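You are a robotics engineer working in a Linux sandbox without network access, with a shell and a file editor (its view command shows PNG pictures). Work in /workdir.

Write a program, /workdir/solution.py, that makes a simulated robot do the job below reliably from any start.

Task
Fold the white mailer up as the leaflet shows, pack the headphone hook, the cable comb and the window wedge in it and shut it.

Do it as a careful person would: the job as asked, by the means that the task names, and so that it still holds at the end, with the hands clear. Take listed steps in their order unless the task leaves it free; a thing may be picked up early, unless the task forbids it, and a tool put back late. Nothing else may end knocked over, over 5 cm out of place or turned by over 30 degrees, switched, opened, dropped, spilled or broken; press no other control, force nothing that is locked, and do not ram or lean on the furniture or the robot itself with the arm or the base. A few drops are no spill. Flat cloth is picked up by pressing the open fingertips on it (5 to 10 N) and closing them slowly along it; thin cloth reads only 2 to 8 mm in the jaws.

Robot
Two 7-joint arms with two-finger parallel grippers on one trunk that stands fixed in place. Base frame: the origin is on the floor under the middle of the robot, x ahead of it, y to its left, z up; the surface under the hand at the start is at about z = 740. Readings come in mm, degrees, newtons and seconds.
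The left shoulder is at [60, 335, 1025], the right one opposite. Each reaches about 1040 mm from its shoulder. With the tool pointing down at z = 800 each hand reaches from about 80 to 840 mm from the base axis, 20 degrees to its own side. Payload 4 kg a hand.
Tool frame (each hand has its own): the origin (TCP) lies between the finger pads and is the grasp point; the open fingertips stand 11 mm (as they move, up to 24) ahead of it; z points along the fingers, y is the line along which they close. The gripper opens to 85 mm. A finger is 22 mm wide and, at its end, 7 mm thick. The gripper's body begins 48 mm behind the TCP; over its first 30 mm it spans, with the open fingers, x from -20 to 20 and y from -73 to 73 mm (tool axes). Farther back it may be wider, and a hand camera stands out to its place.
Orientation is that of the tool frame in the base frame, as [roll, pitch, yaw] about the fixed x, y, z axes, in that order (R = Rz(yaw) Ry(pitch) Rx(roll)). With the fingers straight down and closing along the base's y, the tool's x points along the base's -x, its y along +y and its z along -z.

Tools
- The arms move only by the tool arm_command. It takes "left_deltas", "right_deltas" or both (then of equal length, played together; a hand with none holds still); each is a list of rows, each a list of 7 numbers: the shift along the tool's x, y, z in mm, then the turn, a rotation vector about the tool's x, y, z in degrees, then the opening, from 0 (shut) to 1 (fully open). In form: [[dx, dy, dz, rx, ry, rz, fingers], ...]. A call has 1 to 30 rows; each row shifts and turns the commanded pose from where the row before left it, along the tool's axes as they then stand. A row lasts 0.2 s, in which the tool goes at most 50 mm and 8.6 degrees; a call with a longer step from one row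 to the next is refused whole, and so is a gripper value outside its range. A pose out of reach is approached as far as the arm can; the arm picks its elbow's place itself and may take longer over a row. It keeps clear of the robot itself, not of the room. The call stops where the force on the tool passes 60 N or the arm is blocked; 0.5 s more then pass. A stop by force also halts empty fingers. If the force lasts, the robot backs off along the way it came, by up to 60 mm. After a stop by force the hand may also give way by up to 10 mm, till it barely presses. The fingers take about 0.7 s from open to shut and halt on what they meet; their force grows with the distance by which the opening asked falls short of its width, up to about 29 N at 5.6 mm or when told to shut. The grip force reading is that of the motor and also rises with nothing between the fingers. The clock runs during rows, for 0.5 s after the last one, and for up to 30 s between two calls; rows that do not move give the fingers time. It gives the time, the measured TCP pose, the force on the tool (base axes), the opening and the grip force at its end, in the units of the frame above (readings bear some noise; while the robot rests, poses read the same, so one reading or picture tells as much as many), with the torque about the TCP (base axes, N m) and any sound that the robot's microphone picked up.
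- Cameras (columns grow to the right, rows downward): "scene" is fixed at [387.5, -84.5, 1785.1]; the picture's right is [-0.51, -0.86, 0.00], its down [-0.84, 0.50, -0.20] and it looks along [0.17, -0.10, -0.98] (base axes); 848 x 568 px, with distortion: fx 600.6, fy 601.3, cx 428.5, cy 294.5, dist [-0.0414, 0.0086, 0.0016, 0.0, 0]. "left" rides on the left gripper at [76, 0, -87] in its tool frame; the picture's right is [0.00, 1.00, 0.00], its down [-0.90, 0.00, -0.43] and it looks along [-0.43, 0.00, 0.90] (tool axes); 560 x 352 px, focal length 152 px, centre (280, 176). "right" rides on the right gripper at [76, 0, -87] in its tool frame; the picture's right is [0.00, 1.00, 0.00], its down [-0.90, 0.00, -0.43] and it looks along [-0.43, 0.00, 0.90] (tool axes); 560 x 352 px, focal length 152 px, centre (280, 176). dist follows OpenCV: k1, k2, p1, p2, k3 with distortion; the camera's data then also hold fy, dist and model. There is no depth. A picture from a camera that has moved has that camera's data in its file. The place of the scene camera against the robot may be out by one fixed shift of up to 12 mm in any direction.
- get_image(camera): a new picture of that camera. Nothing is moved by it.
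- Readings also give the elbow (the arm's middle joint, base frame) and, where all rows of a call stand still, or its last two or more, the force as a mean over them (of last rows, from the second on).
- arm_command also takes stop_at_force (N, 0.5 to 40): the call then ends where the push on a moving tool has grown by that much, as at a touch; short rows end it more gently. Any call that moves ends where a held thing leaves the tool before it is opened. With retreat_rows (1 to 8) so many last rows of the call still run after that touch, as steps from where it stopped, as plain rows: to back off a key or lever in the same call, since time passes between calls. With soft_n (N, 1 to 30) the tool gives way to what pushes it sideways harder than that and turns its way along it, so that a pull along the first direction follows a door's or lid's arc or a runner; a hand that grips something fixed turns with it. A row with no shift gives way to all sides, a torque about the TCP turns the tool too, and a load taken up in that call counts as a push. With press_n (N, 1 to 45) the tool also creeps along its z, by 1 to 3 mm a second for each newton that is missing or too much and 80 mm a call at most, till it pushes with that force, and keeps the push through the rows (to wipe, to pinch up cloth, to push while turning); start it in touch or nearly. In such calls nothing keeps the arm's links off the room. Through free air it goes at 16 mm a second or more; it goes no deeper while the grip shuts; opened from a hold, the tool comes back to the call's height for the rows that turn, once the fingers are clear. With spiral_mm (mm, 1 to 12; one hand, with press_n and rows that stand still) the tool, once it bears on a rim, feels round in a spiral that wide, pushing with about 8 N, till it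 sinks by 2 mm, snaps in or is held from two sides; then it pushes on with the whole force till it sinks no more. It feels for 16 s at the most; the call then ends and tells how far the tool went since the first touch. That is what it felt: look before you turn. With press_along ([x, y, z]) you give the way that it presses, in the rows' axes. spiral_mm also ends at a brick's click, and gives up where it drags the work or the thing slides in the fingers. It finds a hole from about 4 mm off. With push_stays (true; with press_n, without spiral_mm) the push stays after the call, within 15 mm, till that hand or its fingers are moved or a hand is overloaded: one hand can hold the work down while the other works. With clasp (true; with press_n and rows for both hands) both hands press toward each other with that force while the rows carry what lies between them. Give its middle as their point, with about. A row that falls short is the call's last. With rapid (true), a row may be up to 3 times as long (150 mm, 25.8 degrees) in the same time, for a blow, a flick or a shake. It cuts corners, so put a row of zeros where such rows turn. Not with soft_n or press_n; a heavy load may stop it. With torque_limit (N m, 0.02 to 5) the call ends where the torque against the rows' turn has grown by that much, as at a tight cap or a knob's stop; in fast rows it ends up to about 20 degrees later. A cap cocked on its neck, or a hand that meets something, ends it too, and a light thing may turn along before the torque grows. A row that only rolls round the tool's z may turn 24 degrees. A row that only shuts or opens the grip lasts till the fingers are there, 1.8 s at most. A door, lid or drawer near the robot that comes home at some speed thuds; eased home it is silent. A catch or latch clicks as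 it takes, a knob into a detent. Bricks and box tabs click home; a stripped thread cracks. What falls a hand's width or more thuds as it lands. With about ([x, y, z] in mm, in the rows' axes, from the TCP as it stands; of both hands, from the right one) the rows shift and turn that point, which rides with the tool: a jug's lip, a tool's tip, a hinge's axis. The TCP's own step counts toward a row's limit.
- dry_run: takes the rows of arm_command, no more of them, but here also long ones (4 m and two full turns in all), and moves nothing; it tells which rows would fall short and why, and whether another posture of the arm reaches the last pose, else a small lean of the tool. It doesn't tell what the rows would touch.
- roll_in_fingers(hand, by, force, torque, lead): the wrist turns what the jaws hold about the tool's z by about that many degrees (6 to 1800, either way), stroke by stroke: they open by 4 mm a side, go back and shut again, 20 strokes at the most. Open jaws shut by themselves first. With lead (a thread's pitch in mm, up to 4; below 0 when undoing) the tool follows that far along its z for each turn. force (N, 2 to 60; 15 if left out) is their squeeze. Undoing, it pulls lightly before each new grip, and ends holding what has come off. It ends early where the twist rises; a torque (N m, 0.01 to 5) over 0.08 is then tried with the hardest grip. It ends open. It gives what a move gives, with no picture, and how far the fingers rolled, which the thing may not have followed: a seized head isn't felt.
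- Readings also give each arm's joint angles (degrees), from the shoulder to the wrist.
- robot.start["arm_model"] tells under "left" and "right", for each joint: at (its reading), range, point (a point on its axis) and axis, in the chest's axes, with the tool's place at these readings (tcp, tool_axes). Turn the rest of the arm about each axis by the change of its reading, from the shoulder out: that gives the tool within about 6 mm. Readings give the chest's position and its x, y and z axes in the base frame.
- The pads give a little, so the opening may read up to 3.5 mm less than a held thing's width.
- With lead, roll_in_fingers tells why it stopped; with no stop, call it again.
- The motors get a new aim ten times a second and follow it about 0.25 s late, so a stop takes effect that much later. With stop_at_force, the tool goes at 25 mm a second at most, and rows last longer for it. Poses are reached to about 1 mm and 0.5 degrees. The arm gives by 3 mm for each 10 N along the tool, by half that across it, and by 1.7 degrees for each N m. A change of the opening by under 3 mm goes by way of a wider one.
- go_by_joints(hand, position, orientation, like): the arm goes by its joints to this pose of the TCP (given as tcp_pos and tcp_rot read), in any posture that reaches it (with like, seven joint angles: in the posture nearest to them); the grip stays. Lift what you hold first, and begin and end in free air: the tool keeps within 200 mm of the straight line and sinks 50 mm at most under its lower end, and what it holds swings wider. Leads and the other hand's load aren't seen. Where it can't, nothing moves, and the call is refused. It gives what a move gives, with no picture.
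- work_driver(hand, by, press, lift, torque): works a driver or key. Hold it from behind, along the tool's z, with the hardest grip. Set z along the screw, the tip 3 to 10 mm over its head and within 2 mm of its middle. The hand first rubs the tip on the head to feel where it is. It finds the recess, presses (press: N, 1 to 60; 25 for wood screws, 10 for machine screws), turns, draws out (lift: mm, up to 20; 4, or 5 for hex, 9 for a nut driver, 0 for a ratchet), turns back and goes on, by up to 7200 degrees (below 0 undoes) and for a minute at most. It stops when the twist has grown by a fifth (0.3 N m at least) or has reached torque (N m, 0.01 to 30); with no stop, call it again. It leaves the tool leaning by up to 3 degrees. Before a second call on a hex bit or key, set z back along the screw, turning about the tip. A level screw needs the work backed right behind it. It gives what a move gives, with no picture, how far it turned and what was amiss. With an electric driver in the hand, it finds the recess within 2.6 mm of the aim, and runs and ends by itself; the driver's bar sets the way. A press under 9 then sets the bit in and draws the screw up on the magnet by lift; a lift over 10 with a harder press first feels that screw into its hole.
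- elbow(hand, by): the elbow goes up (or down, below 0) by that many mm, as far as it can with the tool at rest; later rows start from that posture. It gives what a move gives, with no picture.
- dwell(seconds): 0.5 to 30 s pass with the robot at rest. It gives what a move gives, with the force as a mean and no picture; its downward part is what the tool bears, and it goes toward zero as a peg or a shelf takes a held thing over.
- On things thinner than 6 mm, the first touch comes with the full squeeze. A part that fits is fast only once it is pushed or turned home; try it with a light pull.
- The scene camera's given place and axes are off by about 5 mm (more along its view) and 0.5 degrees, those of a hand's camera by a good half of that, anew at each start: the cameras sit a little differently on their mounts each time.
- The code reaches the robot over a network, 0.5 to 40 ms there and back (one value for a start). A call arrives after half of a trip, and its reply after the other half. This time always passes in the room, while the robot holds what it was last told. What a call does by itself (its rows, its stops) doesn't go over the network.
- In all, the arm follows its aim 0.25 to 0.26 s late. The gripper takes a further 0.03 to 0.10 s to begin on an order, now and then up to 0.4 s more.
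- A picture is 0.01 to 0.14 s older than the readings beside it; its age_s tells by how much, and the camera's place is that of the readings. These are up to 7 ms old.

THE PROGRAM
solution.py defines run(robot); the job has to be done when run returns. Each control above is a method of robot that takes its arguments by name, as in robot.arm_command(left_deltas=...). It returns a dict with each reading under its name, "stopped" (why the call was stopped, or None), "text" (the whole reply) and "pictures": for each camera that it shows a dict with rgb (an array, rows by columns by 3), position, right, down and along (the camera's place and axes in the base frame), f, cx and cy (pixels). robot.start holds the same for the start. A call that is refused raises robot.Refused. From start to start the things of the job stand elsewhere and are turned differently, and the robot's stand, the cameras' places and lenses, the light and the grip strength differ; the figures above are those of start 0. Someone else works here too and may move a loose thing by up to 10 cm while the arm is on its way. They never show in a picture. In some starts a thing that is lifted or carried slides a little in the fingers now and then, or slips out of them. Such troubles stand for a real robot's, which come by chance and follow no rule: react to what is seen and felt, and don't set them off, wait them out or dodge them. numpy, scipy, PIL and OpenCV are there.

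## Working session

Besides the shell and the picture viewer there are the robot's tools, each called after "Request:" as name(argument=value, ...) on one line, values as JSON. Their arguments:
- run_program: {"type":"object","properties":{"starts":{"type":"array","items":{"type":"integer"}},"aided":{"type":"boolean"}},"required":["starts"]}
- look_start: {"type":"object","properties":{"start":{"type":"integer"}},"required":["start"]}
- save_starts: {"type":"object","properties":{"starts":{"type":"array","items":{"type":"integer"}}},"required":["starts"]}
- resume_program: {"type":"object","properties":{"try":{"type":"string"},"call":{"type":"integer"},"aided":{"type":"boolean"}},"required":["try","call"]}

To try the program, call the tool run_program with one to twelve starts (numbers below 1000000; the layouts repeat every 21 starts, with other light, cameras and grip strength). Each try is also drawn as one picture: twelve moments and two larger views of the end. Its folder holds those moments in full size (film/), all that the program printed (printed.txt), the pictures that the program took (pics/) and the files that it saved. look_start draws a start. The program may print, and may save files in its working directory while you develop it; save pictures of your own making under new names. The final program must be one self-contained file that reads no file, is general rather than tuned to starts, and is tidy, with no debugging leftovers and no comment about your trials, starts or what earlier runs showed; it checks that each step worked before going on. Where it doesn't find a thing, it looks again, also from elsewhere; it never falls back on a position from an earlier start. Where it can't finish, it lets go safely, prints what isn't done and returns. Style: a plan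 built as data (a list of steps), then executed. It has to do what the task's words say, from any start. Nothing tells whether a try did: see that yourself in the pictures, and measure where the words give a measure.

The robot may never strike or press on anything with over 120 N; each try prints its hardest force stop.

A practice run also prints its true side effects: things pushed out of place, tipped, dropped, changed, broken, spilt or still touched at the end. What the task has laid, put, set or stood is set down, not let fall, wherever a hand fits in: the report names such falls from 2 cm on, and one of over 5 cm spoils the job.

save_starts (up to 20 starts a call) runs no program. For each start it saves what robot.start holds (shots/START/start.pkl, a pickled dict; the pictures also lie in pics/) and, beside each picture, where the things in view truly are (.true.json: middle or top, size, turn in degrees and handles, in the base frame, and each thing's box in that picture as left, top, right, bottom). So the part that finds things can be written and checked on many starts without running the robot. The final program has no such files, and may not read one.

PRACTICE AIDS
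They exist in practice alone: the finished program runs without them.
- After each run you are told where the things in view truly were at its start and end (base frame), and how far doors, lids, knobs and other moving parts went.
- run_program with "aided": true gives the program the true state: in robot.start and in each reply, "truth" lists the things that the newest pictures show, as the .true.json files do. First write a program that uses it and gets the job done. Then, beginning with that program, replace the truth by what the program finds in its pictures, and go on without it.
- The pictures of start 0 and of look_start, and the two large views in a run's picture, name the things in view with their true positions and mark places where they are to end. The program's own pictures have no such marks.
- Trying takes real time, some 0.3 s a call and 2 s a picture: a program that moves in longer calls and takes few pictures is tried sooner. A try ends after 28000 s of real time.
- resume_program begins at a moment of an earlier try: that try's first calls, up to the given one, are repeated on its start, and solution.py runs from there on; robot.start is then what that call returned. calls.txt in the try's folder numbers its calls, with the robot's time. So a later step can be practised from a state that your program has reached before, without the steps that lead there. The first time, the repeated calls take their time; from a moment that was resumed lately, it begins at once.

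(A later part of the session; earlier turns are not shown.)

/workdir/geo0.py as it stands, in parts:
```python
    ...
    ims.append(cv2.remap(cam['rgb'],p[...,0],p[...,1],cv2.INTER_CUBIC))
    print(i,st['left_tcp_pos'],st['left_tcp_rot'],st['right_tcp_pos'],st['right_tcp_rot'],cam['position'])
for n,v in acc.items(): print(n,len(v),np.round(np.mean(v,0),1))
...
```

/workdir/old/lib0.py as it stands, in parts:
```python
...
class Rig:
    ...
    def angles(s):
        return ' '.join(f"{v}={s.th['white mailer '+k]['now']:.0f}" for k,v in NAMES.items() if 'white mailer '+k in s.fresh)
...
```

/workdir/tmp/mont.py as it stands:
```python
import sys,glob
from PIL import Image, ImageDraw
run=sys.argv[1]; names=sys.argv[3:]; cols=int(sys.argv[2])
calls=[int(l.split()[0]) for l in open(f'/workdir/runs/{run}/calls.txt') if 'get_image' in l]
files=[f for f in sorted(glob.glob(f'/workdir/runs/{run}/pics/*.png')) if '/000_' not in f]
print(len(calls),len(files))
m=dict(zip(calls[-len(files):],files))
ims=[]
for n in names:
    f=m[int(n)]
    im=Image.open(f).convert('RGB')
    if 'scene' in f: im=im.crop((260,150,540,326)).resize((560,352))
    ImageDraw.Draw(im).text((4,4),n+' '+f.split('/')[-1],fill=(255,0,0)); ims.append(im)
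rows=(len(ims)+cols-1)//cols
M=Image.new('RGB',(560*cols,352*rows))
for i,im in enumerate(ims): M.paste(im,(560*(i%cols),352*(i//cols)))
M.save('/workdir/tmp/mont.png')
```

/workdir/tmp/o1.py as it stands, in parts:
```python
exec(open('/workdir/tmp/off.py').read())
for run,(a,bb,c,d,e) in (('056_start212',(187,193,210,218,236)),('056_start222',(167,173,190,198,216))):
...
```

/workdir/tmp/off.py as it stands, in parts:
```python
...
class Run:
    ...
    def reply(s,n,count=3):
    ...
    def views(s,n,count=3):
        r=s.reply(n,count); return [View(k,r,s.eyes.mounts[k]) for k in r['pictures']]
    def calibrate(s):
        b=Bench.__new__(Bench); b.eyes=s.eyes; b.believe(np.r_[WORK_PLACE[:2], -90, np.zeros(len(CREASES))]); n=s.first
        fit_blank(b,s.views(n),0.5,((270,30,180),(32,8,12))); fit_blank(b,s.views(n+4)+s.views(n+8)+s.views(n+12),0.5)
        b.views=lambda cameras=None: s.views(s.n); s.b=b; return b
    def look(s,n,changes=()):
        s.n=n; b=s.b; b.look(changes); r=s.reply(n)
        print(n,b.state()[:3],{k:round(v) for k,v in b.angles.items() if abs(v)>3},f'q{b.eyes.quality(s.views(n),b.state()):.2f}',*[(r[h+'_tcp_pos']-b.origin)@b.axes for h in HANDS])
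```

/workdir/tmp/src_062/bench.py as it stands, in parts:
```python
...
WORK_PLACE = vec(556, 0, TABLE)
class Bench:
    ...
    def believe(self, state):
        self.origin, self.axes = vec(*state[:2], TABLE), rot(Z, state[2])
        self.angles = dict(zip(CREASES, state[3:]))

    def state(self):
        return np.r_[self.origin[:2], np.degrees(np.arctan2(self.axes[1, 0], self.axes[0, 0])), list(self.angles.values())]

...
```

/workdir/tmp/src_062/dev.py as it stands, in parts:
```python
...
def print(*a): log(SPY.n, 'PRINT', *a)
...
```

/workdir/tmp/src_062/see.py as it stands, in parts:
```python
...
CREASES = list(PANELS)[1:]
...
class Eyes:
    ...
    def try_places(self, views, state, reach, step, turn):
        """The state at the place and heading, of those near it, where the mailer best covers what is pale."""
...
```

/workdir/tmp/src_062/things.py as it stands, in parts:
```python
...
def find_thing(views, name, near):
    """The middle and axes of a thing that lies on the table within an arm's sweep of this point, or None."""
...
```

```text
truly, at the start (base frame, mm): white mailer middle [574.0, -22.0, 741.0], turned -93.0 degrees; headphone hook middle [887.0, -226.0, 748.0], turned 110.0 degrees; white mailer inside top [578.0, -22.0, 743.0], turned -93.0 degrees; cable comb middle [852.0, 176.0, 748.0], turned -140.0 degrees; window wedge middle [709.0, -256.0, 748.0], turned -105.0 degrees; white mailer right inner wall middle [564.0, -216.0, 741.0], turned to 0.0 degrees (shut 90.0, open 0.0); white mailer right wall top middle [566.0, -182.0, 741.0], turned to 0.0 degrees (shut 90.0, open 0.0); white mailer right outer wall middle [567.0, -147.0, 741.0], turned to -0.0 degrees (shut 90.0, open 0.0); white mailer right front ear middle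 [481.0, -132.0, 741.0], turned to -0.0 degrees (shut 90.0, open 0.0); white mailer right back ear middle [655.0, -142.0, 741.0], turned to 0.0 degrees (shut 90.0, open 0.0); white mailer left front ear middle [494.0, 97.0, 741.0], turned to -0.0 degrees (shut 90.0, open 0.0); white mailer left outer wall middle [581.0, 103.0, 741.0], turned to -0.0 degrees (shut 90.0, open 0.0); white mailer left wall top middle [583.0, 137.0, 741.0], turned to 0.0 degrees (shut 90.0, open 0.0); white mailer front wall middle [487.0, -18.0, 741.0], turned to -0.0 degrees (shut 90.0, open 0.0); white mailer left inner wall middle [585.0, 172.0, 741.0], turned to 0.0 degrees (shut 90.0, open 0.0); white mailer right lid wing middle [743.0, -137.0, 741.0], turned to 0.0 degrees (shut 90.0, open 0.0)
truly, at the end (base frame, mm): white mailer middle [560.0, 1.0, 741.0], turned -85.0 degrees; white mailer left wall top middle [552.0, 91.0, 805.0], turned to 90.3 degrees (shut 90.0, open 0.0); white mailer right wall top middle [567.0, -89.0, 805.0], turned to 85.5 degrees (shut 90.0, open 0.0); white mailer left front ear middle [519.0, 88.0, 773.0], turned to 89.5 degrees (shut 90.0, open 0.0); white mailer left outer wall middle [552.0, 94.0, 773.0], turned to 89.5 degrees (shut 90.0, open 0.0); white mailer right outer wall middle [567.0, -92.0, 773.0], turned to 89.6 degrees (shut 90.0, open 0.0); white mailer left inner wall middle [553.0, 87.0, 773.0], turned to 89.0 degrees (shut 90.0, open 0.0); white mailer right inner wall middle [567.0, -85.0, 774.0], turned to 93.9 degrees (shut 90.0, open 0.0); white mailer right lid wing middle [568.0, -78.0, 780.0], turned to 95.8 degrees (shut 90.0, open 0.0); white mailer lid middle [562.0, 1.0, 804.0], turned to 91.3 degrees (shut 90.0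, open 0.0); white mailer tuck flap middle [507.0, -4.0, 775.0], turned to 87.8 degrees (shut 90.0, open 0.0); white mailer front wall middle [501.0, -4.0, 773.0], turned to 85.6 degrees (shut 90.0, open 0.0); white mailer back wall middle [616.0, 5.0, 773.0], turned to 89.6 degrees (shut 90.0, open 0.0)
truly, parts that move: white mailer right inner wall turns from 90 (shut) to 0 (open) degrees: 0 at the start, 0 to 120.8 on the way, 93.9 at the end; white mailer right wall top turns from 90 (shut) to 0 (open) degrees: 0 at the start, 0 to 87.7 on the way, 85.5 at the end; white mailer right outer wall turns from 90 (shut) to 0 (open) degrees: -0 at the start, -0 to 90.4 on the way, 89.6 at the end; white mailer right front ear turns from 90 (shut) to 0 (open) degrees: -0 at the start, -4.4 to 161.2 on the way, 89.5 at the end; white mailer right back ear turns from 90 (shut) to 0 (open) degrees: 0 at the start, -34.4 to 156.6 on the way, 89.5 at the end; white mailer left front ear turns from 90 (shut) to 0 (open) degrees: -0 at the start, -4.4 to 161.1 on the way, 89.5 at the end; white mailer left outer wall turns from 90 (shut) to 0 (open) degrees: -0 at the start, -0.1 to 90.4 on the way, 89.5 at the end; white mailer left wall top turns from 90 (shut) to 0 (open) degrees: 0 at the start, -1.2 to 91.3 on the way, 90.3 at the end
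The mailer is folded, packed and shut.

start 435: the program ran to its end; ended at 664 s after 479 calls; force stops 0; side effects: none; picture: runs/063_start435/film.png
truly, at the start (base frame, mm): white mailer middle [564.0, -50.0, 741.0], turned -69.0 degrees; headphone hook middle [837.0, -325.0, 748.0], turned -39.0 degrees; white mailer inside top [568.0, -48.0, 743.0], turned -69.0 degrees; cable comb middle [806.0, 175.0, 748.0], turned 60.0 degrees; window wedge middle [775.0, -232.0, 748.0], turned 33.0 degrees; white mailer left inner wall middle [493.0, 131.0, 741.0], turned to 0.0 degrees (shut 90.0, open 0.0); white mailer left wall top middle [506.0, 99.0, 741.0], turned to 0.0 degrees (shut 90.0, open 0.0); white mailer left outer wall middle [518.0, 67.0, 741.0], turned to -0.0 degrees (shut 90.0, open 0.0); white mailer left front ear middle [441.0, 26.0, 741.0], turned to -0.0 degrees (shut 90.0, open 0.0); white mailer left back ear middle [603.0, 89.0, 741.0], turned to 0.0 degrees (shut 90.0, open 0.0); white mailer right front ear middle [525.0, -188.0, 741.0], turned to -0.0 degrees (shut 90.0, open 0.0); white mailer front wall middle [482.0, -82.0, 741.0], turned to 0.0 degrees (shut 90.0, open 0.0); white mailer right inner wall middle [635.0, -230.0, 741.0], turned to 0.0 degrees (shut 90.0, open 0.0); white mailer right wall top middle [622.0, -198.0, 741.0], turned to 0.0 degrees (shut 90.0, open 0.0); white mailer left lid wing middle [688.0, 112.0, 741.0], turned to 0.0 degrees (shut 90.0, open 0.0); white mailer right outer wall middle [610.0, -166.0, 741.0], turned to -0.0 degrees (shut 90.0, open 0.0)
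truly, at the end (base frame, mm): white mailer middle [576.0, -1.0, 741.0], turned -89.0 degrees; white mailer right wall top middle [578.0, -91.0, 804.0], turned to 92.1 degrees (shut 90.0, open 0.0); white mailer left wall top middle [573.0, 89.0, 804.0], turned to 93.3 degrees (shut 90.0, open 0.0); white mailer left front ear middle [541.0, 89.0, 773.0], turned to 89.5 degrees (shut 90.0, open 0.0); white mailer right outer wall middle [578.0, -94.0, 773.0], turned to 89.5 degrees (shut 90.0, open 0.0); white mailer left outer wall middle [573.0, 93.0, 773.0], turned to 89.6 degrees (shut 90.0, open 0.0); white mailer right inner wall middle [578.0, -87.0, 773.0], turned to 87.3 degrees (shut 90.0, open 0.0); white mailer right lid wing middle [582.0, -81.0, 779.0], turned to 94.9 degrees (shut 90.0, open 0.0); white mailer left inner wall middle [573.0, 86.0, 773.0], turned to 86.0 degrees (shut 90.0, open 0.0); white mailer lid middle [580.0, -1.0, 803.0], turned to 94.4 degrees (shut 90.0, open 0.0); white mailer front wall middle [518.0, -2.0, 773.0], turned to 87.9 degrees (shut 90.0, open 0.0); white mailer tuck flap middle [524.0, -2.0, 773.0], turned to 84.8 degrees (shut 90.0, open 0.0); white mailer back wall middle [634.0, 1.0, 773.0], turned to 87.5 degrees (shut 90.0, open 0.0)
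truly, parts that move: white mailer left inner wall turns from 90 (shut) to 0 (open) degrees: 0 at the start, 0 to 109.4 on the way, 86 at the end; white mailer left wall top turns from 90 (shut) to 0 (open) degrees: 0 at the start, -1.3 to 98.2 on the way, 93.3 at the end; white mailer left outer wall turns from 90 (shut) to 0 (open) degrees: -0 at the start, -0.1 to 90.5 on the way, 89.6 at the end; white mailer left front ear turns from 90 (shut) to 0 (open) degrees: -0 at the start, -2.3 to 163.2 on the way, 89.5 at the end; white mailer left back ear turns from 90 (shut) to 0 (open) degrees: 0 at the start, -32.4 to 154.4 on the way, 89.5 at the end; white mailer right front ear turns from 90 (shut) to 0 (open) degrees: -0 at the start, -2.3 to 158 on the way, 89.5 at the end; white mailer front wall turns from 90 (shut) to 0 (open) degrees: 0 at the start, 0 to 135.6 on the way, 87.9 at the end; white mailer right inner wall turns from 90 (shut) to 0 (open) degrees: 0 at the start, 0 to 121.3 on the way, 87.3 at the end
The mailer is folded, packed and shut.

start 436: the program ran to its end; ended at 664 s after 478 calls; force stops 0; side effects: none; picture: runs/063_start436/film.png
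truly, at the start (base frame, mm): white mailer middle [553.0, 5.0, 741.0], turned -92.0 degrees; headphone hook middle [752.0, -205.0, 748.0], turned -44.0 degrees; white mailer inside top [557.0, 5.0, 743.0], turned -92.0 degrees; cable comb middle [785.0, 262.0, 748.0], turned -1.0 degrees; window wedge middle [653.0, -333.0, 748.0], turned 82.0 degrees; white mailer right inner wall middle [546.0, -189.0, 741.0], turned to 0.0 degrees (shut 90.0, open 0.0); white mailer right wall top middle [548.0, -155.0, 741.0], turned to 0.0 degrees (shut 90.0, open 0.0); white mailer left wall top middle [559.0, 165.0, 741.0], turned to 0.0 degrees (shut 90.0, open 0.0); white mailer left inner wall middle [560.0, 199.0, 741.0], turned to 0.0 degrees (shut 90.0, open 0.0); white mailer right outer wall middle [549.0, -120.0, 741.0], turned to -0.0 degrees (shut 90.0, open 0.0); white mailer right front ear middle [463.0, -107.0, 741.0], turned to -0.0 degrees (shut 90.0, open 0.0); white mailer left outer wall middle [558.0, 130.0, 741.0], turned to -0.0 degrees (shut 90.0, open 0.0); white mailer left front ear middle [471.0, 123.0, 741.0], turned to -0.0 degrees (shut 90.0, open 0.0); white mailer left back ear middle [644.0, 117.0, 741.0], turned to 0.0 degrees (shut 90.0, open 0.0); white mailer right back ear middle [636.0, -113.0, 741.0], turned to 0.0 degrees (shut 90.0, open 0.0); white mailer front wall middle [466.0, 8.0, 741.0], turned to 0.0 degrees (shut 90.0, open 0.0)
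truly, at the end (base frame, mm): white mailer middle [568.0, 23.0, 741.0], turned -90.0 degrees; white mailer right wall top middle [568.0, -67.0, 804.0], turned to 93.0 degrees (shut 90.0, open 0.0); white mailer left wall top middle [568.0, 113.0, 804.0], turned to 92.3 degrees (shut 90.0, open 0.0); white mailer right outer wall middle [568.0, -71.0, 773.0], turned to 89.5 degrees (shut 90.0, open 0.0); white mailer left outer wall middle [568.0, 116.0, 773.0], turned to 89.5 degrees (shut 90.0, open 0.0); white mailer right inner wall middle [568.0, -64.0, 773.0], turned to 86.4 degrees (shut 90.0, open 0.0); white mailer left inner wall middle [568.0, 109.0, 773.0], turned to 87.0 degrees (shut 90.0, open 0.0); white mailer right lid wing middle [574.0, -56.0, 779.0], turned to 99.1 degrees (shut 90.0, open 0.0); white mailer lid middle [573.0, 23.0, 802.0], turned to 95.7 degrees (shut 90.0, open 0.0); white mailer front wall middle [511.0, 23.0, 773.0], turned to 88.6 degrees (shut 90.0, open 0.0); white mailer tuck flap middle [517.0, 23.0, 772.0], turned to 83.4 degrees (shut 90.0, open 0.0); white mailer back wall middle [626.0, 23.0, 773.0], turned to 86.4 degrees (shut 90.0, open 0.0)
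truly, parts that move: white mailer right inner wall turns from 90 (shut) to 0 (open) degrees: 0 at the start, 0 to 121.9 on the way, 86.4 at the end; white mailer right wall top turns from 90 (shut) to 0 (open) degrees: 0 at the start, 0 to 94.1 on the way, 93 at the end; white mailer left wall top turns from 90 (shut) to 0 (open) degrees: 0 at the start, -1.3 to 97 on the way, 92.3 at the end; white mailer left inner wall turns from 90 (shut) to 0 (open) degrees: 0 at the start, 0 to 109.7 on the way, 87 at the end; white mailer right outer wall turns from 90 (shut) to 0 (open) degrees: -0 at the start, -0 to 90.4 on the way, 89.5 at the end; white mailer right front ear turns from 90 (shut) to 0 (open) degrees: -0 at the start, -3 to 161.6 on the way, 89.5 at the end; white mailer left outer wall turns from 90 (shut) to 0 (open) degrees: -0 at the start, -0 to 90.4 on the way, 89.5 at the end; white mailer left front ear turns from 90 (shut) to 0 (open) degrees: -0 at the start, -3 to 160.8 on the way, 89.5 at the end
The mailer is folded, packed and shut.

start 439: the program ran to its end; ended at 681 s after 512 calls; force stops 0; side effects: none; picture: runs/063_start439/film.png
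truly, at the start (base frame, mm): white mailer middle [447.0, 56.0, 741.0], turned -86.0 degrees; headphone hook middle [611.0, -168.0, 748.0], turned -150.0 degrees; white mailer inside top [451.0, 56.0, 743.0], turned -86.0 degrees; cable comb middle [625.0, 294.0, 748.0], turned 46.0 degrees; window wedge middle [744.0, -267.0, 748.0], turned -122.0 degrees; white mailer left inner wall middle [434.0, 250.0, 741.0], turned to 0.0 degrees (shut 90.0, open 0.0); white mailer left wall top middle [436.0, 216.0, 741.0], turned to 0.0 degrees (shut 90.0, open 0.0); white mailer left outer wall middle [439.0, 181.0, 741.0], turned to -0.0 degrees (shut 90.0, open 0.0); white mailer left back ear middle [526.0, 177.0, 741.0], turned to 0.0 degrees (shut 90.0, open 0.0); white mailer right inner wall middle [461.0, -137.0, 741.0], turned to 0.0 degrees (shut 90.0, open 0.0); white mailer right wall top middle [458.0, -103.0, 741.0], turned to 0.0 degrees (shut 90.0, open 0.0); white mailer left front ear middle [353.0, 165.0, 741.0], turned to -0.0 degrees (shut 90.0, open 0.0); white mailer left lid wing middle [614.0, 173.0, 741.0], turned to 0.0 degrees (shut 90.0, open 0.0); white mailer right outer wall middle [456.0, -69.0, 741.0], turned to -0.0 degrees (shut 90.0, open 0.0); white mailer right back ear middle [542.0, -53.0, 741.0], turned to 0.0 degrees (shut 90.0, open 0.0); white mailer back wall middle [535.0, 62.0, 741.0], turned to -0.0 degrees (shut 90.0, open 0.0)
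truly, at the end (base frame, mm): white mailer middle [577.0, 12.0, 741.0], turned -89.0 degrees; white mailer left wall top middle [576.0, 103.0, 804.0], turned to 93.3 degrees (shut 90.0, open 0.0); white mailer right wall top middle [579.0, -78.0, 805.0], turned to 88.9 degrees (shut 90.0, open 0.0); white mailer left outer wall middle [576.0, 106.0, 773.0], turned to 89.6 degrees (shut 90.0, open 0.0); white mailer right outer wall middle [579.0, -81.0, 773.0], turned to 89.6 degrees (shut 90.0, open 0.0); white mailer left inner wall middle [576.0, 99.0, 773.0], turned to 86.0 degrees (shut 90.0, open 0.0); white mailer right inner wall middle [578.0, -74.0, 774.0], turned to 90.5 degrees (shut 90.0, open 0.0); white mailer right lid wing middle [580.0, -67.0, 780.0], turned to 95.7 degrees (shut 90.0, open 0.0); white mailer lid middle [579.0, 12.0, 803.0], turned to 91.6 degrees (shut 90.0, open 0.0); white mailer tuck flap middle [524.0, 11.0, 774.0], turned to 87.9 degrees (shut 90.0, open 0.0); white mailer front wall middle [520.0, 11.0, 773.0], turned to 89.1 degrees (shut 90.0, open 0.0); white mailer back wall middle [634.0, 13.0, 773.0], turned to 89.8 degrees (shut 90.0, open 0.0)
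truly, parts that move: white mailer left inner wall turns from 90 (shut) to 0 (open) degrees: 0 at the start, 0 to 109.3 on the way, 86 at the end; white mailer left wall top turns from 90 (shut) to 0 (open) degrees: 0 at the start, -1.3 to 98.1 on the way, 93.3 at the end; white mailer left outer wall turns from 90 (shut) to 0 (open) degrees: -0 at the start, -0.1 to 90.4 on the way, 89.6 at the end; white mailer left back ear turns from 90 (shut) to 0 (open) degrees: 0 at the start, -37 to 154.8 on the way, 89.5 at the end; white mailer right inner wall turns from 90 (shut) to 0 (open) degrees: 0 at the start, 0 to 121.8 on the way, 90.5 at the end; white mailer right wall top turns from 90 (shut) to 0 (open) degrees: 0 at the start, 0 to 91 on the way, 88.9 at the end; white mailer left front ear turns from 90 (shut) to 0 (open) degrees: -0 at the start, -7.3 to 163.1 on the way, 89.5 at the end; white mailer left lid wing turns from 90 (shut) to 0 (open) degrees: 0 at the start, -0.4 to 171.6 on the way, 99.4 at the end
get the cable comb out of the way: the cable comb is not where it was seen
pack the window wedge: the move has stopped: stopped in row 7 (right hand): the held thing left the tool; the commanded pose is now the measured one
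The mailer is folded, packed and shut.
```

```bash
cd /workdir; ls runs/063_start426 runs/063_start426/pics | tail -40; tail -40 runs/063_start426/calls.txt | cut -c1-220; cat tmp/off.py
```

```text
506_right.json
506_right.png
507_scene.json
507_scene.png
508_left.json
508_left.png
509_right.json
509_right.png
510_scene.json
510_scene.png
515_right.json
515_right.png
520_left.json
520_left.png
521_right.json
521_right.png
522_scene.json
522_scene.png
523_left.json
523_left.png
524_right.json
524_right.png
525_scene.json
525_scene.png
530_right.json
530_right.png
535_left.json
535_left.png
536_right.json
536_right.png
537_scene.json
537_scene.png
538_left.json
538_left.png
539_right.json
539_right.png
540_scene.json
540_scene.png
545_right.json
545_right.png
482 599.0 s get_image
483 599.3 s dry_run
484 599.3 s dry_run
485 601.1 s arm_command
486 602.2 s arm_command
487 602.2 s get_image
488 603.8 s arm_command
489 605.3 s arm_command
490 606.0 s arm_command
491 608.6 s arm_command
492 608.6 s get_image
493 608.6 s get_image
494 608.7 s get_image
495 609.1 s get_image
496 609.1 s get_image
497 609.2 s get_image
498 609.5 s dry_run
499 609.6 s dry_run
500 611.3 s arm_command
501 613.2 s arm_command
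502 613.3 s get_image
503 614.8 s arm_command
504 616.4 s arm_command
505 617.1 s arm_command
506 619.6 s arm_command
507 619.6 s get_image
508 619.7 s get_image
509 619.8 s get_image
510 620.2 s get_image
511 620.2 s get_image
512 620.3 s get_image
513 620.6 s dry_run
514 620.7 s dry_run
515 623.6 s arm_command
516 624.7 s arm_command
517 624.8 s get_image
518 626.3 s arm_command
519 628.0 s arm_command
520 628.8 s arm_command
521 630.9 s arm_command
"""offline refit of a final-build run's pictures"""
import sys,glob,json,numpy as np
from PIL import Image
exec(''.join(open(f'/workdir/src/{n}.py').read() for n in 'geo see things arms bench fold pack shut'.split()))
np.set_printoptions(precision=1,suppress=True,linewidth=200)
class Run:
    def __init__(s,run):
        calls=[int(l.split()[0]) for l in open(f'/workdir/runs/{run}/calls.txt') if 'get_image' in l]
        fs=[f for f in sorted(glob.glob(f'/workdir/runs/{run}/pics/*.png')) if '/000_' not in f]
        s.m=dict(zip(calls,fs)); s.eyes=Eyes(TABLE); s.first=calls[0]
    def reply(s,n,count=3):
        r={'pictures':{}}
        for k in range(n,n+count):
            f=s.m[k]; name=f.split('_')[-1][:-4]; p=json.load(open(f[:-3]+'json')); p['rgb']=np.array(Image.open(f).convert('RGB')); r['pictures'][name]=p
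            if name!='scene':
                C=np.array([p['right'],p['down'],p['along']]).T; T=np.array([[0,1,0],[-.9027,0,-.4302],[-.4302,0,.9027]]).T
                R=C@T.T; tcp=vec(*p['position'])-R@vec(76,0,-87)
                r[name+'_tcp_pos']=tcp; r[name+'_tcp_rot']=Rot.from_matrix(R).as_euler('xyz',degrees=True); w=tcp-310*R[:,2]
                r[name+'_elbow']=(w+SHOULDERS[name])/2+Z*260
        for h in HANDS:
            if h+'_tcp_pos' not in r: r[h+'_tcp_pos']=SHOULDERS[h]+vec(100,0,300); r[h+'_tcp_rot']=vec(180,0,180); r[h+'_elbow']=SHOULDERS[h]
        return r
    def views(s,n,count=3):
        r=s.reply(n,count); return [View(k,r,s.eyes.mounts[k]) for k in r['pictures']]
    def calibrate(s):
        b=Bench.__new__(Bench); b.eyes=s.eyes; b.believe(np.r_[WORK_PLACE[:2], -90, np.zeros(len(CREASES))]); n=s.first
        fit_blank(b,s.views(n),0.5,((270,30,180),(32,8,12))); fit_blank(b,s.views(n+4)+s.views(n+8)+s.views(n+12),0.5)
        b.views=lambda cameras=None: s.views(s.n); s.b=b; return b
    def look(s,n,changes=()):
        s.n=n; b=s.b; b.look(changes); r=s.reply(n)
        print(n,b.state()[:3],{k:round(v) for k,v in b.angles.items() if abs(v)>3},f'q{b.eyes.quality(s.views(n),b.state()):.2f}',*[(r[h+'_tcp_pos']-b.origin)@b.axes for h in HANDS])
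```

```bash
cd /workdir && cat > tmp/y1.py <<'E'
exec(open('/workdir/tmp/off.py').read())
r=Run('063_start426'); b=r.calibrate()
calls=[int(l.split()[0]) for l in open('/workdir/runs/063_start426/calls.txt') if 'get_image' in l]
def show(tag,f):
    if f is None: print(tag,None); return
    m,A=f; print(tag,m,'heading',round(np.degrees(np.arctan2(A[1,0],A[0,0]))),'zz',round(A[2,2],1))
for n,c in ((510,3),(517,1),(495,3),(502,1),(480,3),(487,1)):
    show(n,find_thing(r.views(n,c),'window wedge',WORK_PLACE)); 
    if c==1:
        rp=r.reply(n,1); print(r.m[n],rp['right_tcp_pos'],rp['right_tcp_rot'])
E
python3 tmp/y1.py; python3 tmp/mont.py 063_start426 2 511 512 517 502 && ls -t tmp/*.png | head -2
```

```text
510 [ 698.3 -453.4  748. ] heading 80 zz 1.0
517 [ 667.5 -470.7  748. ] heading -180 zz 1.0
/workdir/runs/063_start426/pics/545_right.png [ 696.8 -452.3  812.4] [-180.    10.2   80.1]
495 [ 690.4 -449.9  748. ] heading 92 zz -1.0
502 [ 668.8 -470.5  748. ] heading 180 zz 1.0
/workdir/runs/063_start426/pics/530_right.png [ 690.  -449.2  814.7] [179.9  10.   92.4]
480 [ 690.8 -449.6  748. ] heading 91 zz -1.0
487 [ 668.8 -471.2  748. ] heading -179 zz 1.0
/workdir/runs/063_start426/pics/515_right.png [ 688.7 -447.8  812.2] [-179.8    9.9   94.3]
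207 207
tmp/mont.png
tmp/ends.png
```

View /workdir/tmp/mont.png

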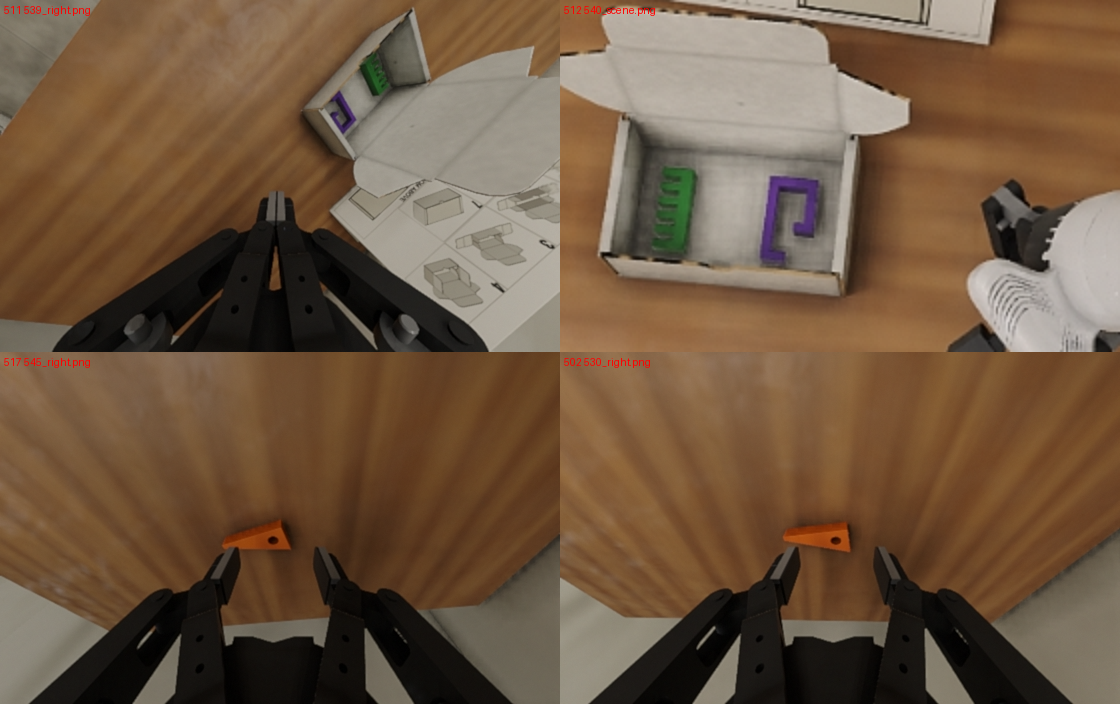

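```bash
cd /workdir && python3 - <<'E'
from PIL import Image
a=Image.open('runs/063_start426/pics/540_scene.png').convert('RGB'); l=Image.open('runs/063_start426/pics/538_left.png').convert('RGB')
m=Image.new('RGB',(848+560,568)); m.paste(a,(0,0)); m.paste(l,(848,0)); m.save('tmp/y1.png')
E
cat tmp/tb.py; cat res.py; cat src/dev.py; cat runs/063_start426/printed.txt | head -3; grep -n "dry_run" runs/063_start426/calls.txt | head -40 | tr '\n' ';'
```

```text
def true_bench(robot, n):
    global SPY
    SPY = Spy(robot); b = SPY.b = Bench(SPY); SPY.n = n
    for c in CAMERAS: SPY.get_image(camera=c)
    m = SPY.th['white mailer']; t = true_angles()
    b.believe(np.r_[m['centre'][:2], m['yaw'], [t.get(k, 0) for k in CREASES]])
    log('TRUE', m['centre'], m['yaw'], t)
    return b
"""res.py RUN call [extra.py]: build solution.py to resume at that STEP"""
import sys,pickle,re,subprocess
r,n=sys.argv[1],int(sys.argv[2]); st,m,th=pickle.load(open(f'/workdir/runs/{r}/step{n:03d}.pkl','rb'))
title=[l.split(' STEP ')[1].strip() for l in open(f'/workdir/runs/{r}/log.txt') if l.startswith(f'{n} STEP')][-1]
open('/workdir/tmp/extra.py','w').write(f"\nRESUME=({n},[s[0] for s in PLAN].index({title!r}),{st.tolist()},{ {k:v.tolist() for k,v in m.items()} },{ {k:[a.tolist() for a in v] for k,v in th.items()} })\n"+(open(sys.argv[3]).read() if len(sys.argv)>3 else ''))
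subprocess.run(['/workdir/mk.sh','/workdir/tmp/extra.py']); print(title)


# ---------------------------------------------------------------- development hooks
import time, pickle, json, traceback, sys, builtins
np.set_printoptions(precision=1, suppress=True, linewidth=200)
TRUE = {'front wall': 'front', 'back wall': 'back', 'lid': 'lid', 'tuck flap': 'tuck'}
for _s in ('left', 'right'):
    for _a, _b in (('front ear', 'front ear'), ('back ear', 'back ear'), ('outer wall', 'outer'), ('wall top', 'top'), ('inner wall', 'inner'), ('lid wing', 'wing')):
        TRUE[f'{_s} {_a}'] = f'{_b} {_s[0].upper()}'
def short(n): return ''.join(w[0] for w in n.split()) if ' ' in n else n[0].upper()
def log(*a): open('log.txt', 'a').write(' '.join(map(str, a)) + '\n')
def print(*a): log(SPY.n, 'PRINT', *a)
def caller(skip):
    f = sys._getframe(2)
    while f.f_code.co_name in skip and f.f_back: f = f.f_back
    return f.f_code.co_name
class Spy:
    def __init__(s, robot):
        s.r = robot; s.start = robot.start; s.n = 0; s.th = {}; s.fresh = set(); s.b = None; s.Refused = robot.Refused; s.t0 = time.time(); s.pics = {}
    def see(s, r):
        t = r.get('truth') or []
        if isinstance(t, dict): t = t.get('things', t)
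        for x in t: s.th[x['name']] = x; s.fresh.add(x['name'])
    def __getattr__(s, name):
        def call(**kw):
            s.n += 1; r = getattr(s.r, name)(**kw)
            if name == 'dry_run':
                if 'every row' not in r['text']: log(s.n, 'DRY', r['text'][:120])
            elif name == 'get_image': s.see(r); s.pics.update(r['pictures'])
            else:
                s.fresh = set(); s.pics = {}
                b = s.b; old = b.arms.reply; b.arms.reply = r
                o = f"{s.n} {caller(('call', 'move', 'push', 'travel', '<dictcomp>', 'hold_down', 'touch_down', 'approach'))[:12]} t={r['time_s']:.0f}"
                for side, h in b.hands.items():
                    if h + '_deltas' in kw or name != 'arm_command':
                        o += f" |{'+' if side > 0 else '-'} {b.tip(side)} e{b.axes.T @ (b.arms.measured(h)[0] - b.arms.aim[h][0])} F{b.force(side)} g{b.arms.gap(h):.0f}"
                b.arms.reply = old
                extra = [l for l in r['text'].split('\n') if not l.startswith(('left_', 'right_', 'time_s', 'chest', 'left joints', 'right joints', 'stops so far'))]
                log(' '.join(o.split()), *[e[:18] if e.startswith('stopped in row') and 'as much' in e else e for e in extra])
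            return r
        return call
def dump(b, label, **more):
    s = SPY
    pickle.dump(dict(pics=s.pics, label=label, truth={k: s.th[k] for k in s.fresh}, fit=(b.eyes.mounts, b.state()), reply={k: v for k, v in b.arms.reply.items() if k.startswith(('left_', 'right_'))}, **more), open(f'look{s.n:03d}.pkl', 'wb'))
def true_angles(): return {v: SPY.th['white mailer ' + k]['now'] for k, v in TRUE.items() if 'white mailer ' + k in SPY.fresh}
def true_place(b):
    if 'white mailer' not in SPY.fresh: return ''
    m = SPY.th['white mailer']; d = b.state()[:3] - vec(*m['centre'][:2], m['yaw']); d[2] = (d[2] + 180) % 360 - 180
    return f"err{d} z{m['centre'][2]:.0f} tilt{m['tilt']}"
_look, _follow, _find, _fit_blank, _carry = Bench.look, Eyes.follow, find, fit_blank, carry_out
def follow(e, views, expected, limits):
    st = _follow(e, views, expected, limits); SPY.last = dict(expected=expected, limits=limits, q=e.quality(views, st)); return st
def look(b, changes=()):
    label = caller(())
    try: return _look(b, changes)
    finally:
        t = true_angles(); items = []
        for n, a in b.angles.items():
            if n in t and abs(t[n] - a) > 4: items.append(f'{short(n)}={a:.0f}/{t[n]:.0f}')
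            elif abs(a) > 3 and (n in SPY.last['limits'] or not ('ear' in n or abs(a - 90) < 4)): items.append(f'{short(n)}={a:.0f}' + ('' if n in t or not t else '?'))
        log(SPY.n, 'LOOK', label, *items, '|', b.state()[:3], f"q{SPY.last['q']:.2f}", true_place(b), f'({time.time() - SPY.t0:.0f}s)'); dump(b, label, **SPY.last)
def peek(b, label):
    if not PEEK or 'truth' not in SPY.start: return
    for c in HANDS: SPY.get_image(camera=c)
    log(SPY.n, 'PEEK', label, *[f'{short(n)}={a:.0f}' for n, a in true_angles().items() if abs(a) > 3 and not ('ear' in n and abs(a - 89) < 4)], '|', true_place(b)); dump(b, label)
def find(b, name, cameras=CAMERAS):
    try: return _find(b, name, cameras)
    finally:
        m, ax = b.things.get(name, (np.zeros(3), np.eye(3))); yaw = np.degrees(np.arctan2(ax[1, 0], ax[0, 0])); t = SPY.th.get(name)
        log(SPY.n, 'FIND', name, m, f'{yaw:.0f} up{ax[2, 2]:.0f}', f"true {t['centre']} {t['yaw']} {t['tilt']}" if name in SPY.fresh else ''); dump(b, 'find ' + name)
def fit_blank(b, views, least, search=()):
    _fit_blank(b, views, least, search); log(SPY.n, 'CAL', b.state()[:3], f'q{b.eyes.quality(views, b.state()):.2f}', true_place(b))
def carry_out(b, title, *a):
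    log(SPY.n, 'STEP', title); pickle.dump((b.state(), b.eyes.mounts, b.things), open(f'step{SPY.n:03d}.pkl', 'wb')); return _carry(b, title, *a)
Bench.look, Bench.peek, Eyes.follow, PEEK, RESUME = look, peek, follow, True, None
PLAN = [(t, find if f is _find else f, a, l) for t, f, a, l in PLAN]
def run(robot):
    global SPY
    SPY = Spy(robot); b = SPY.b = Bench(SPY); first = 0
    try:
        if RESUME:
            SPY.n, first, state, mounts, things = RESUME; b.believe(np.array(state)); b.eyes.mounts = {k: np.array(v) for k, v in mounts.items()}
            b.things = {k: tuple(map(np.array, v)) for k, v in things.items()}
        for step in PLAN[first:]:
            if not carry_out(b, *step): return log(SPY.n, 'FAILED', step[0])
        log(SPY.n, 'DONE')
    except Exception: log(SPY.n, 'Error', traceback.format_exc()[-900:])
pack the headphone hook: the headphone hook is not where it was seen
pack the window wedge: the window wedge is not where it was seen
pack the window wedge: the window wedge is not where it was seen
32:32 29.6 s dry_run;37:37 34.5 s dry_run;41:41 38.4 s dry_run;46:46 43.8 s dry_run;58:58 55.7 s dry_run;62:62 60.9 s dry_run;67:67 66.9 s dry_run;313:313 462.2 s dry_run;314:314 462.2 s dry_run;328:328 473.5 s dry_run;329:329 473.5 s dry_run;333:333 477.4 s dry_run;353:353 499.9 s dry_run;354:354 499.9 s dry_run;358:358 503.4 s dry_run;378:378 522.9 s dry_run;379:379 523.0 s dry_run;393:393 532.7 s dry_run;394:394 532.7 s dry_run;408:408 543.0 s dry_run;409:409 543.0 s dry_run;423:423 554.7 s dry_run;424:424 554.7 s dry_run;438:438 564.6 s dry_run;439:439 564.6 s dry_run;453:453 575.6 s dry_run;454:454 575.6 s dry_run;468:468 587.7 s dry_run;469:469 587.8 s dry_run;483:483 599.3 s dry_run;484:484 599.3 s dry_run;498:498 609.5 s dry_run;499:499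 609.6 s dry_run;513:513 620.6 s dry_run;514:514 620.7 s dry_run;
```

View /workdir/tmp/y1.png

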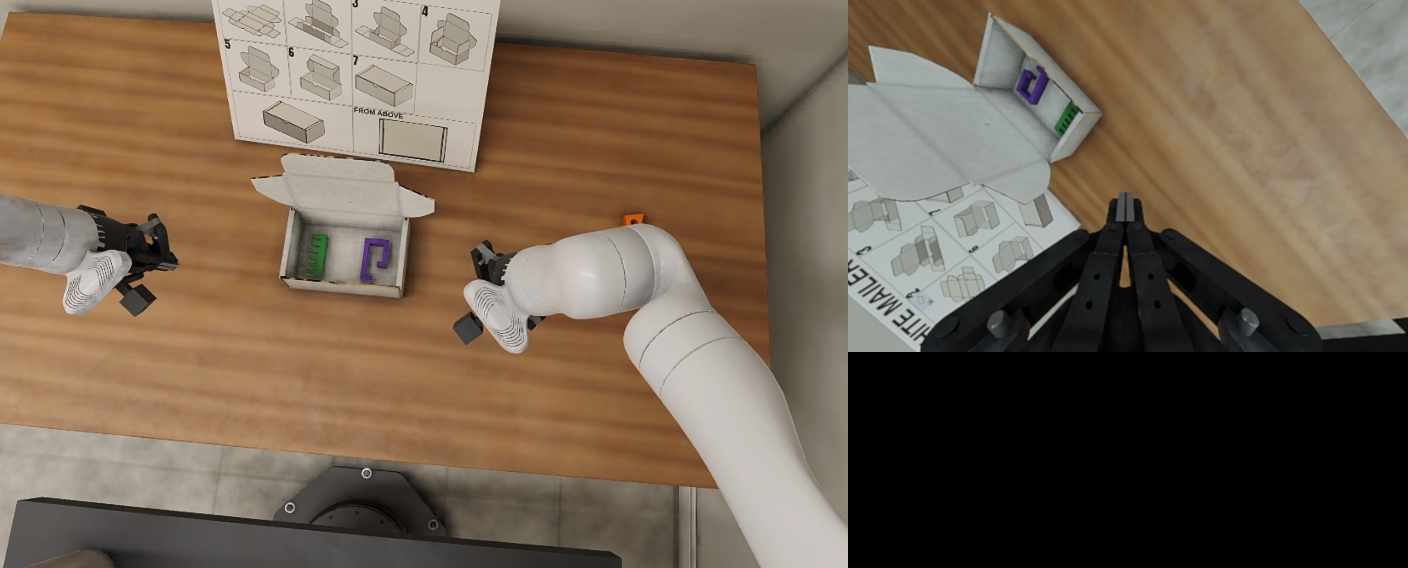

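```bash
cd /workdir; sed -n 60,260p runs/063_start428/calls.txt | awk '{printf "%s:%s:%s ", $1,$2,substr($4,1,3)}'; echo; cat tmp/mont.py; ls runs/063_start428/
```

```text
60:41.2:arm 61:42.1:arm 62:42.1:dry 63:43.2:arm 64:45.3:arm 65:46.2:arm 66:47.5:arm 67:47.5:get 68:47.6:get 69:47.6:get 70:48.2:get 71:48.2:get 72:48.2:get 73:51.2:arm 74:51.2:dry 75:54.7:arm 76:55.8:arm 77:55.8:get 78:56.0:dry 79:56.8:arm 80:58.5:arm 81:60.2:arm 82:61.1:arm 83:61.1:dry 84:65.2:arm 85:67.3:arm 86:68.2:arm 87:69.5:arm 88:69.5:get 89:69.6:get 90:69.6:get 91:72.7:arm 92:74.6:arm 93:76.1:arm 94:77.6:arm 95:81.5:arm 96:83.0:arm 97:83.0:get 98:83.0:get 99:83.0:get 100:83.1:get 101:83.2:get 102:83.2:get 103:84.5:arm 104:85.6:arm 105:87.2:arm 106:88.7:arm 107:92.6:arm 108:94.0:arm 109:94.0:get 110:94.1:get 111:94.1:get 112:94.2:get 113:94.2:get 114:94.2:get 115:95.5:arm 116:96.7:arm 117:98.2:arm 118:99.6:arm 119:103.5:arm 120:104.9:arm 121:104.9:get 122:104.9:get 123:104.9:get 124:105.0:get 125:105.0:get 126:105.1:get 127:106.3:arm 128:108.2:arm 129:109.8:arm 130:111.2:arm 131:115.2:arm 132:117.2:arm 133:117.2:get 134:117.3:get 135:117.3:get 136:117.4:get 137:117.4:get 138:117.4:get 139:118.7:arm 140:120.6:arm 141:122.2:arm 142:123.7:arm 143:127.6:arm 144:129.0:arm 145:129.0:get 146:129.1:get 147:129.1:get 148:129.2:get 149:129.2:get 150:129.2:get 151:130.5:arm 152:131.6:arm 153:133.2:arm 154:134.6:arm 155:138.6:arm 156:140.1:arm 157:140.1:get 158:140.1:get 159:140.1:get 160:140.2:get 161:140.2:get 162:140.2:get 163:141.5:arm 164:142.6:arm 165:144.0:arm 166:145.4:arm 167:149.3:arm 168:150.8:arm 169:150.8:get 170:150.8:get 171:150.8:get 172:150.9:get 173:150.9:get 174:150.9:get 175:153.0:arm 176:154.8:arm 177:156.4:arm 178:157.9:arm 179:161.8:arm 180:163.9:arm 181:163.9:get 182:163.9:get 183:163.9:get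 184:164.0:get 185:164.0:get 186:164.1:get 187:166.5:arm 188:168.4:elb 189:173.9:arm 190:176.0:arm 191:176.0:get 192:176.0:get 193:176.0:get 194:177.8:arm 195:179.4:arm 196:181.0:arm 197:182.3:arm 198:183.5:arm 199:185.6:arm 200:187.7:arm 201:190.2:arm 202:191.3:arm 203:192.2:arm 204:192.2:get 205:192.3:get 206:192.3:get 207:193.6:arm 208:195.3:arm 209:198.8:arm 210:205.3:dwe 211:207.4:arm 212:209.7:arm 213:209.7:get 214:209.7:get 215:209.7:get 216:215.8:arm 217:219.3:arm 218:226.1:arm 219:228.2:arm 220:228.2:get 221:228.3:get 222:228.3:get 223:230.5:arm 224:232.7:arm 225:234.4:arm 226:235.5:arm 227:237.0:arm 228:240.5:arm 229:241.8:arm 230:243.5:arm 231:243.5:get 232:243.6:get 233:243.6:get 234:247.3:arm 235:249.8:dwe 236:252.5:arm 237:254.4:arm 238:254.4:get 239:254.4:get 240:254.4:get 241:256.2:arm 242:258.4:arm 243:259.2:arm 244:261.1:arm 245:261.1:get 246:261.1:get 247:261.1:get 248:263.4:arm 249:266.9:arm 250:269.1:arm 251:269.1:get 252:269.1:get 253:269.1:get 254:272.1:arm 255:273.4:arm 256:275.2:arm 257:276.3:arm 258:277.7:arm 259:281.2:arm 260:282.6:arm 
import sys,glob
from PIL import Image, ImageDraw
run=sys.argv[1]; names=sys.argv[3:]; cols=int(sys.argv[2])
calls=[int(l.split()[0]) for l in open(f'/workdir/runs/{run}/calls.txt') if 'get_image' in l]
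files=[f for f in sorted(glob.glob(f'/workdir/runs/{run}/pics/*.png')) if '/000_' not in f]
print(len(calls),len(files))
m=dict(zip(calls[-len(files):],files))
ims=[]
for n in names:
    f=m[int(n)]
    im=Image.open(f).convert('RGB')
    if 'scene' in f: im=im.crop((260,150,540,326)).resize((560,352))
    ImageDraw.Draw(im).text((4,4),n+' '+f.split('/')[-1],fill=(255,0,0)); ims.append(im)
rows=(len(ims)+cols-1)//cols
M=Image.new('RGB',(560*cols,352*rows))
for i,im in enumerate(ims): M.paste(im,(560*(i%cols),352*(i//cols)))
M.save('/workdir/tmp/mont.png')
calls.txt
film
film.png
pics
printed.txt
solution.py
```

```bash
cd /workdir && python3 tmp/mont.py 063_start428 3 213 214 215 220 221 222 231 232 233 238 239 240 && cat > tmp/y2.py <<'E'
exec(open('/workdir/tmp/off.py').read())
r=Run('063_start428'); b=r.calibrate()
for n in (181,):
    v=r.views(n); b.believe(np.r_[540,0,-90,np.zeros(len(CREASES))]); b.believe(b.eyes.try_places(v,b.eyes.try_places(v,b.state(),120,20,50),24,8,10)); r.look(n)
r.look(191); r.look(204,{'front':20}); r.look(213,{'front':80})
b.angles['front']=90; v=r.views(220); b.believe(b.eyes.try_places(v,b.eyes.try_places(v,b.state(),120,20,50),24,8,10)); r.look(220)
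r.look(231,{'front': (54, 84), 'back': (0, 36), 'lid': (-6, 12), 'wing R': (0, 36)})
r.look(238,{'front': (54, 84), 'back': (0, 56), 'wing R': (0, 36)})
E
python3 tmp/y2.py
```

```text
238 238
181 [528.9   1.5 -65.5] {} q0.84 [-80.  96. 131.] [ 61.  -46.8 133.4]
191 [529.5   1.7 -65.5] {} q0.81 [ -29.6 -116.9   34.9] [-19.1  18.5  34.7]
204 [525.9  -0.7 -65.6] {'front': 19} q0.79 [ -27.7 -148.9   60.6] [-21.7  38.9  29.5]
213 [527.9   0.  -65.4] {'front': 78} q0.72 [-147.2 -110.   145.1] [ 38.2  28.  106.3]
220 [501.2  -0.6 -89.2] {'front': 89} q0.68 [  5.9 -56.5  50.1] [218.4 -81.8 194.3]
231 [502.3  10.5 -89.7] {'front': 79} q0.76 [-29.4  -1.3  25.5] [ 98.  163.1  29.3]
238 [501.1  10.9 -89.7] {'front': 80} q0.72 [-118.7  -11.1  124.3] [195.1 157.6 108.6]
```

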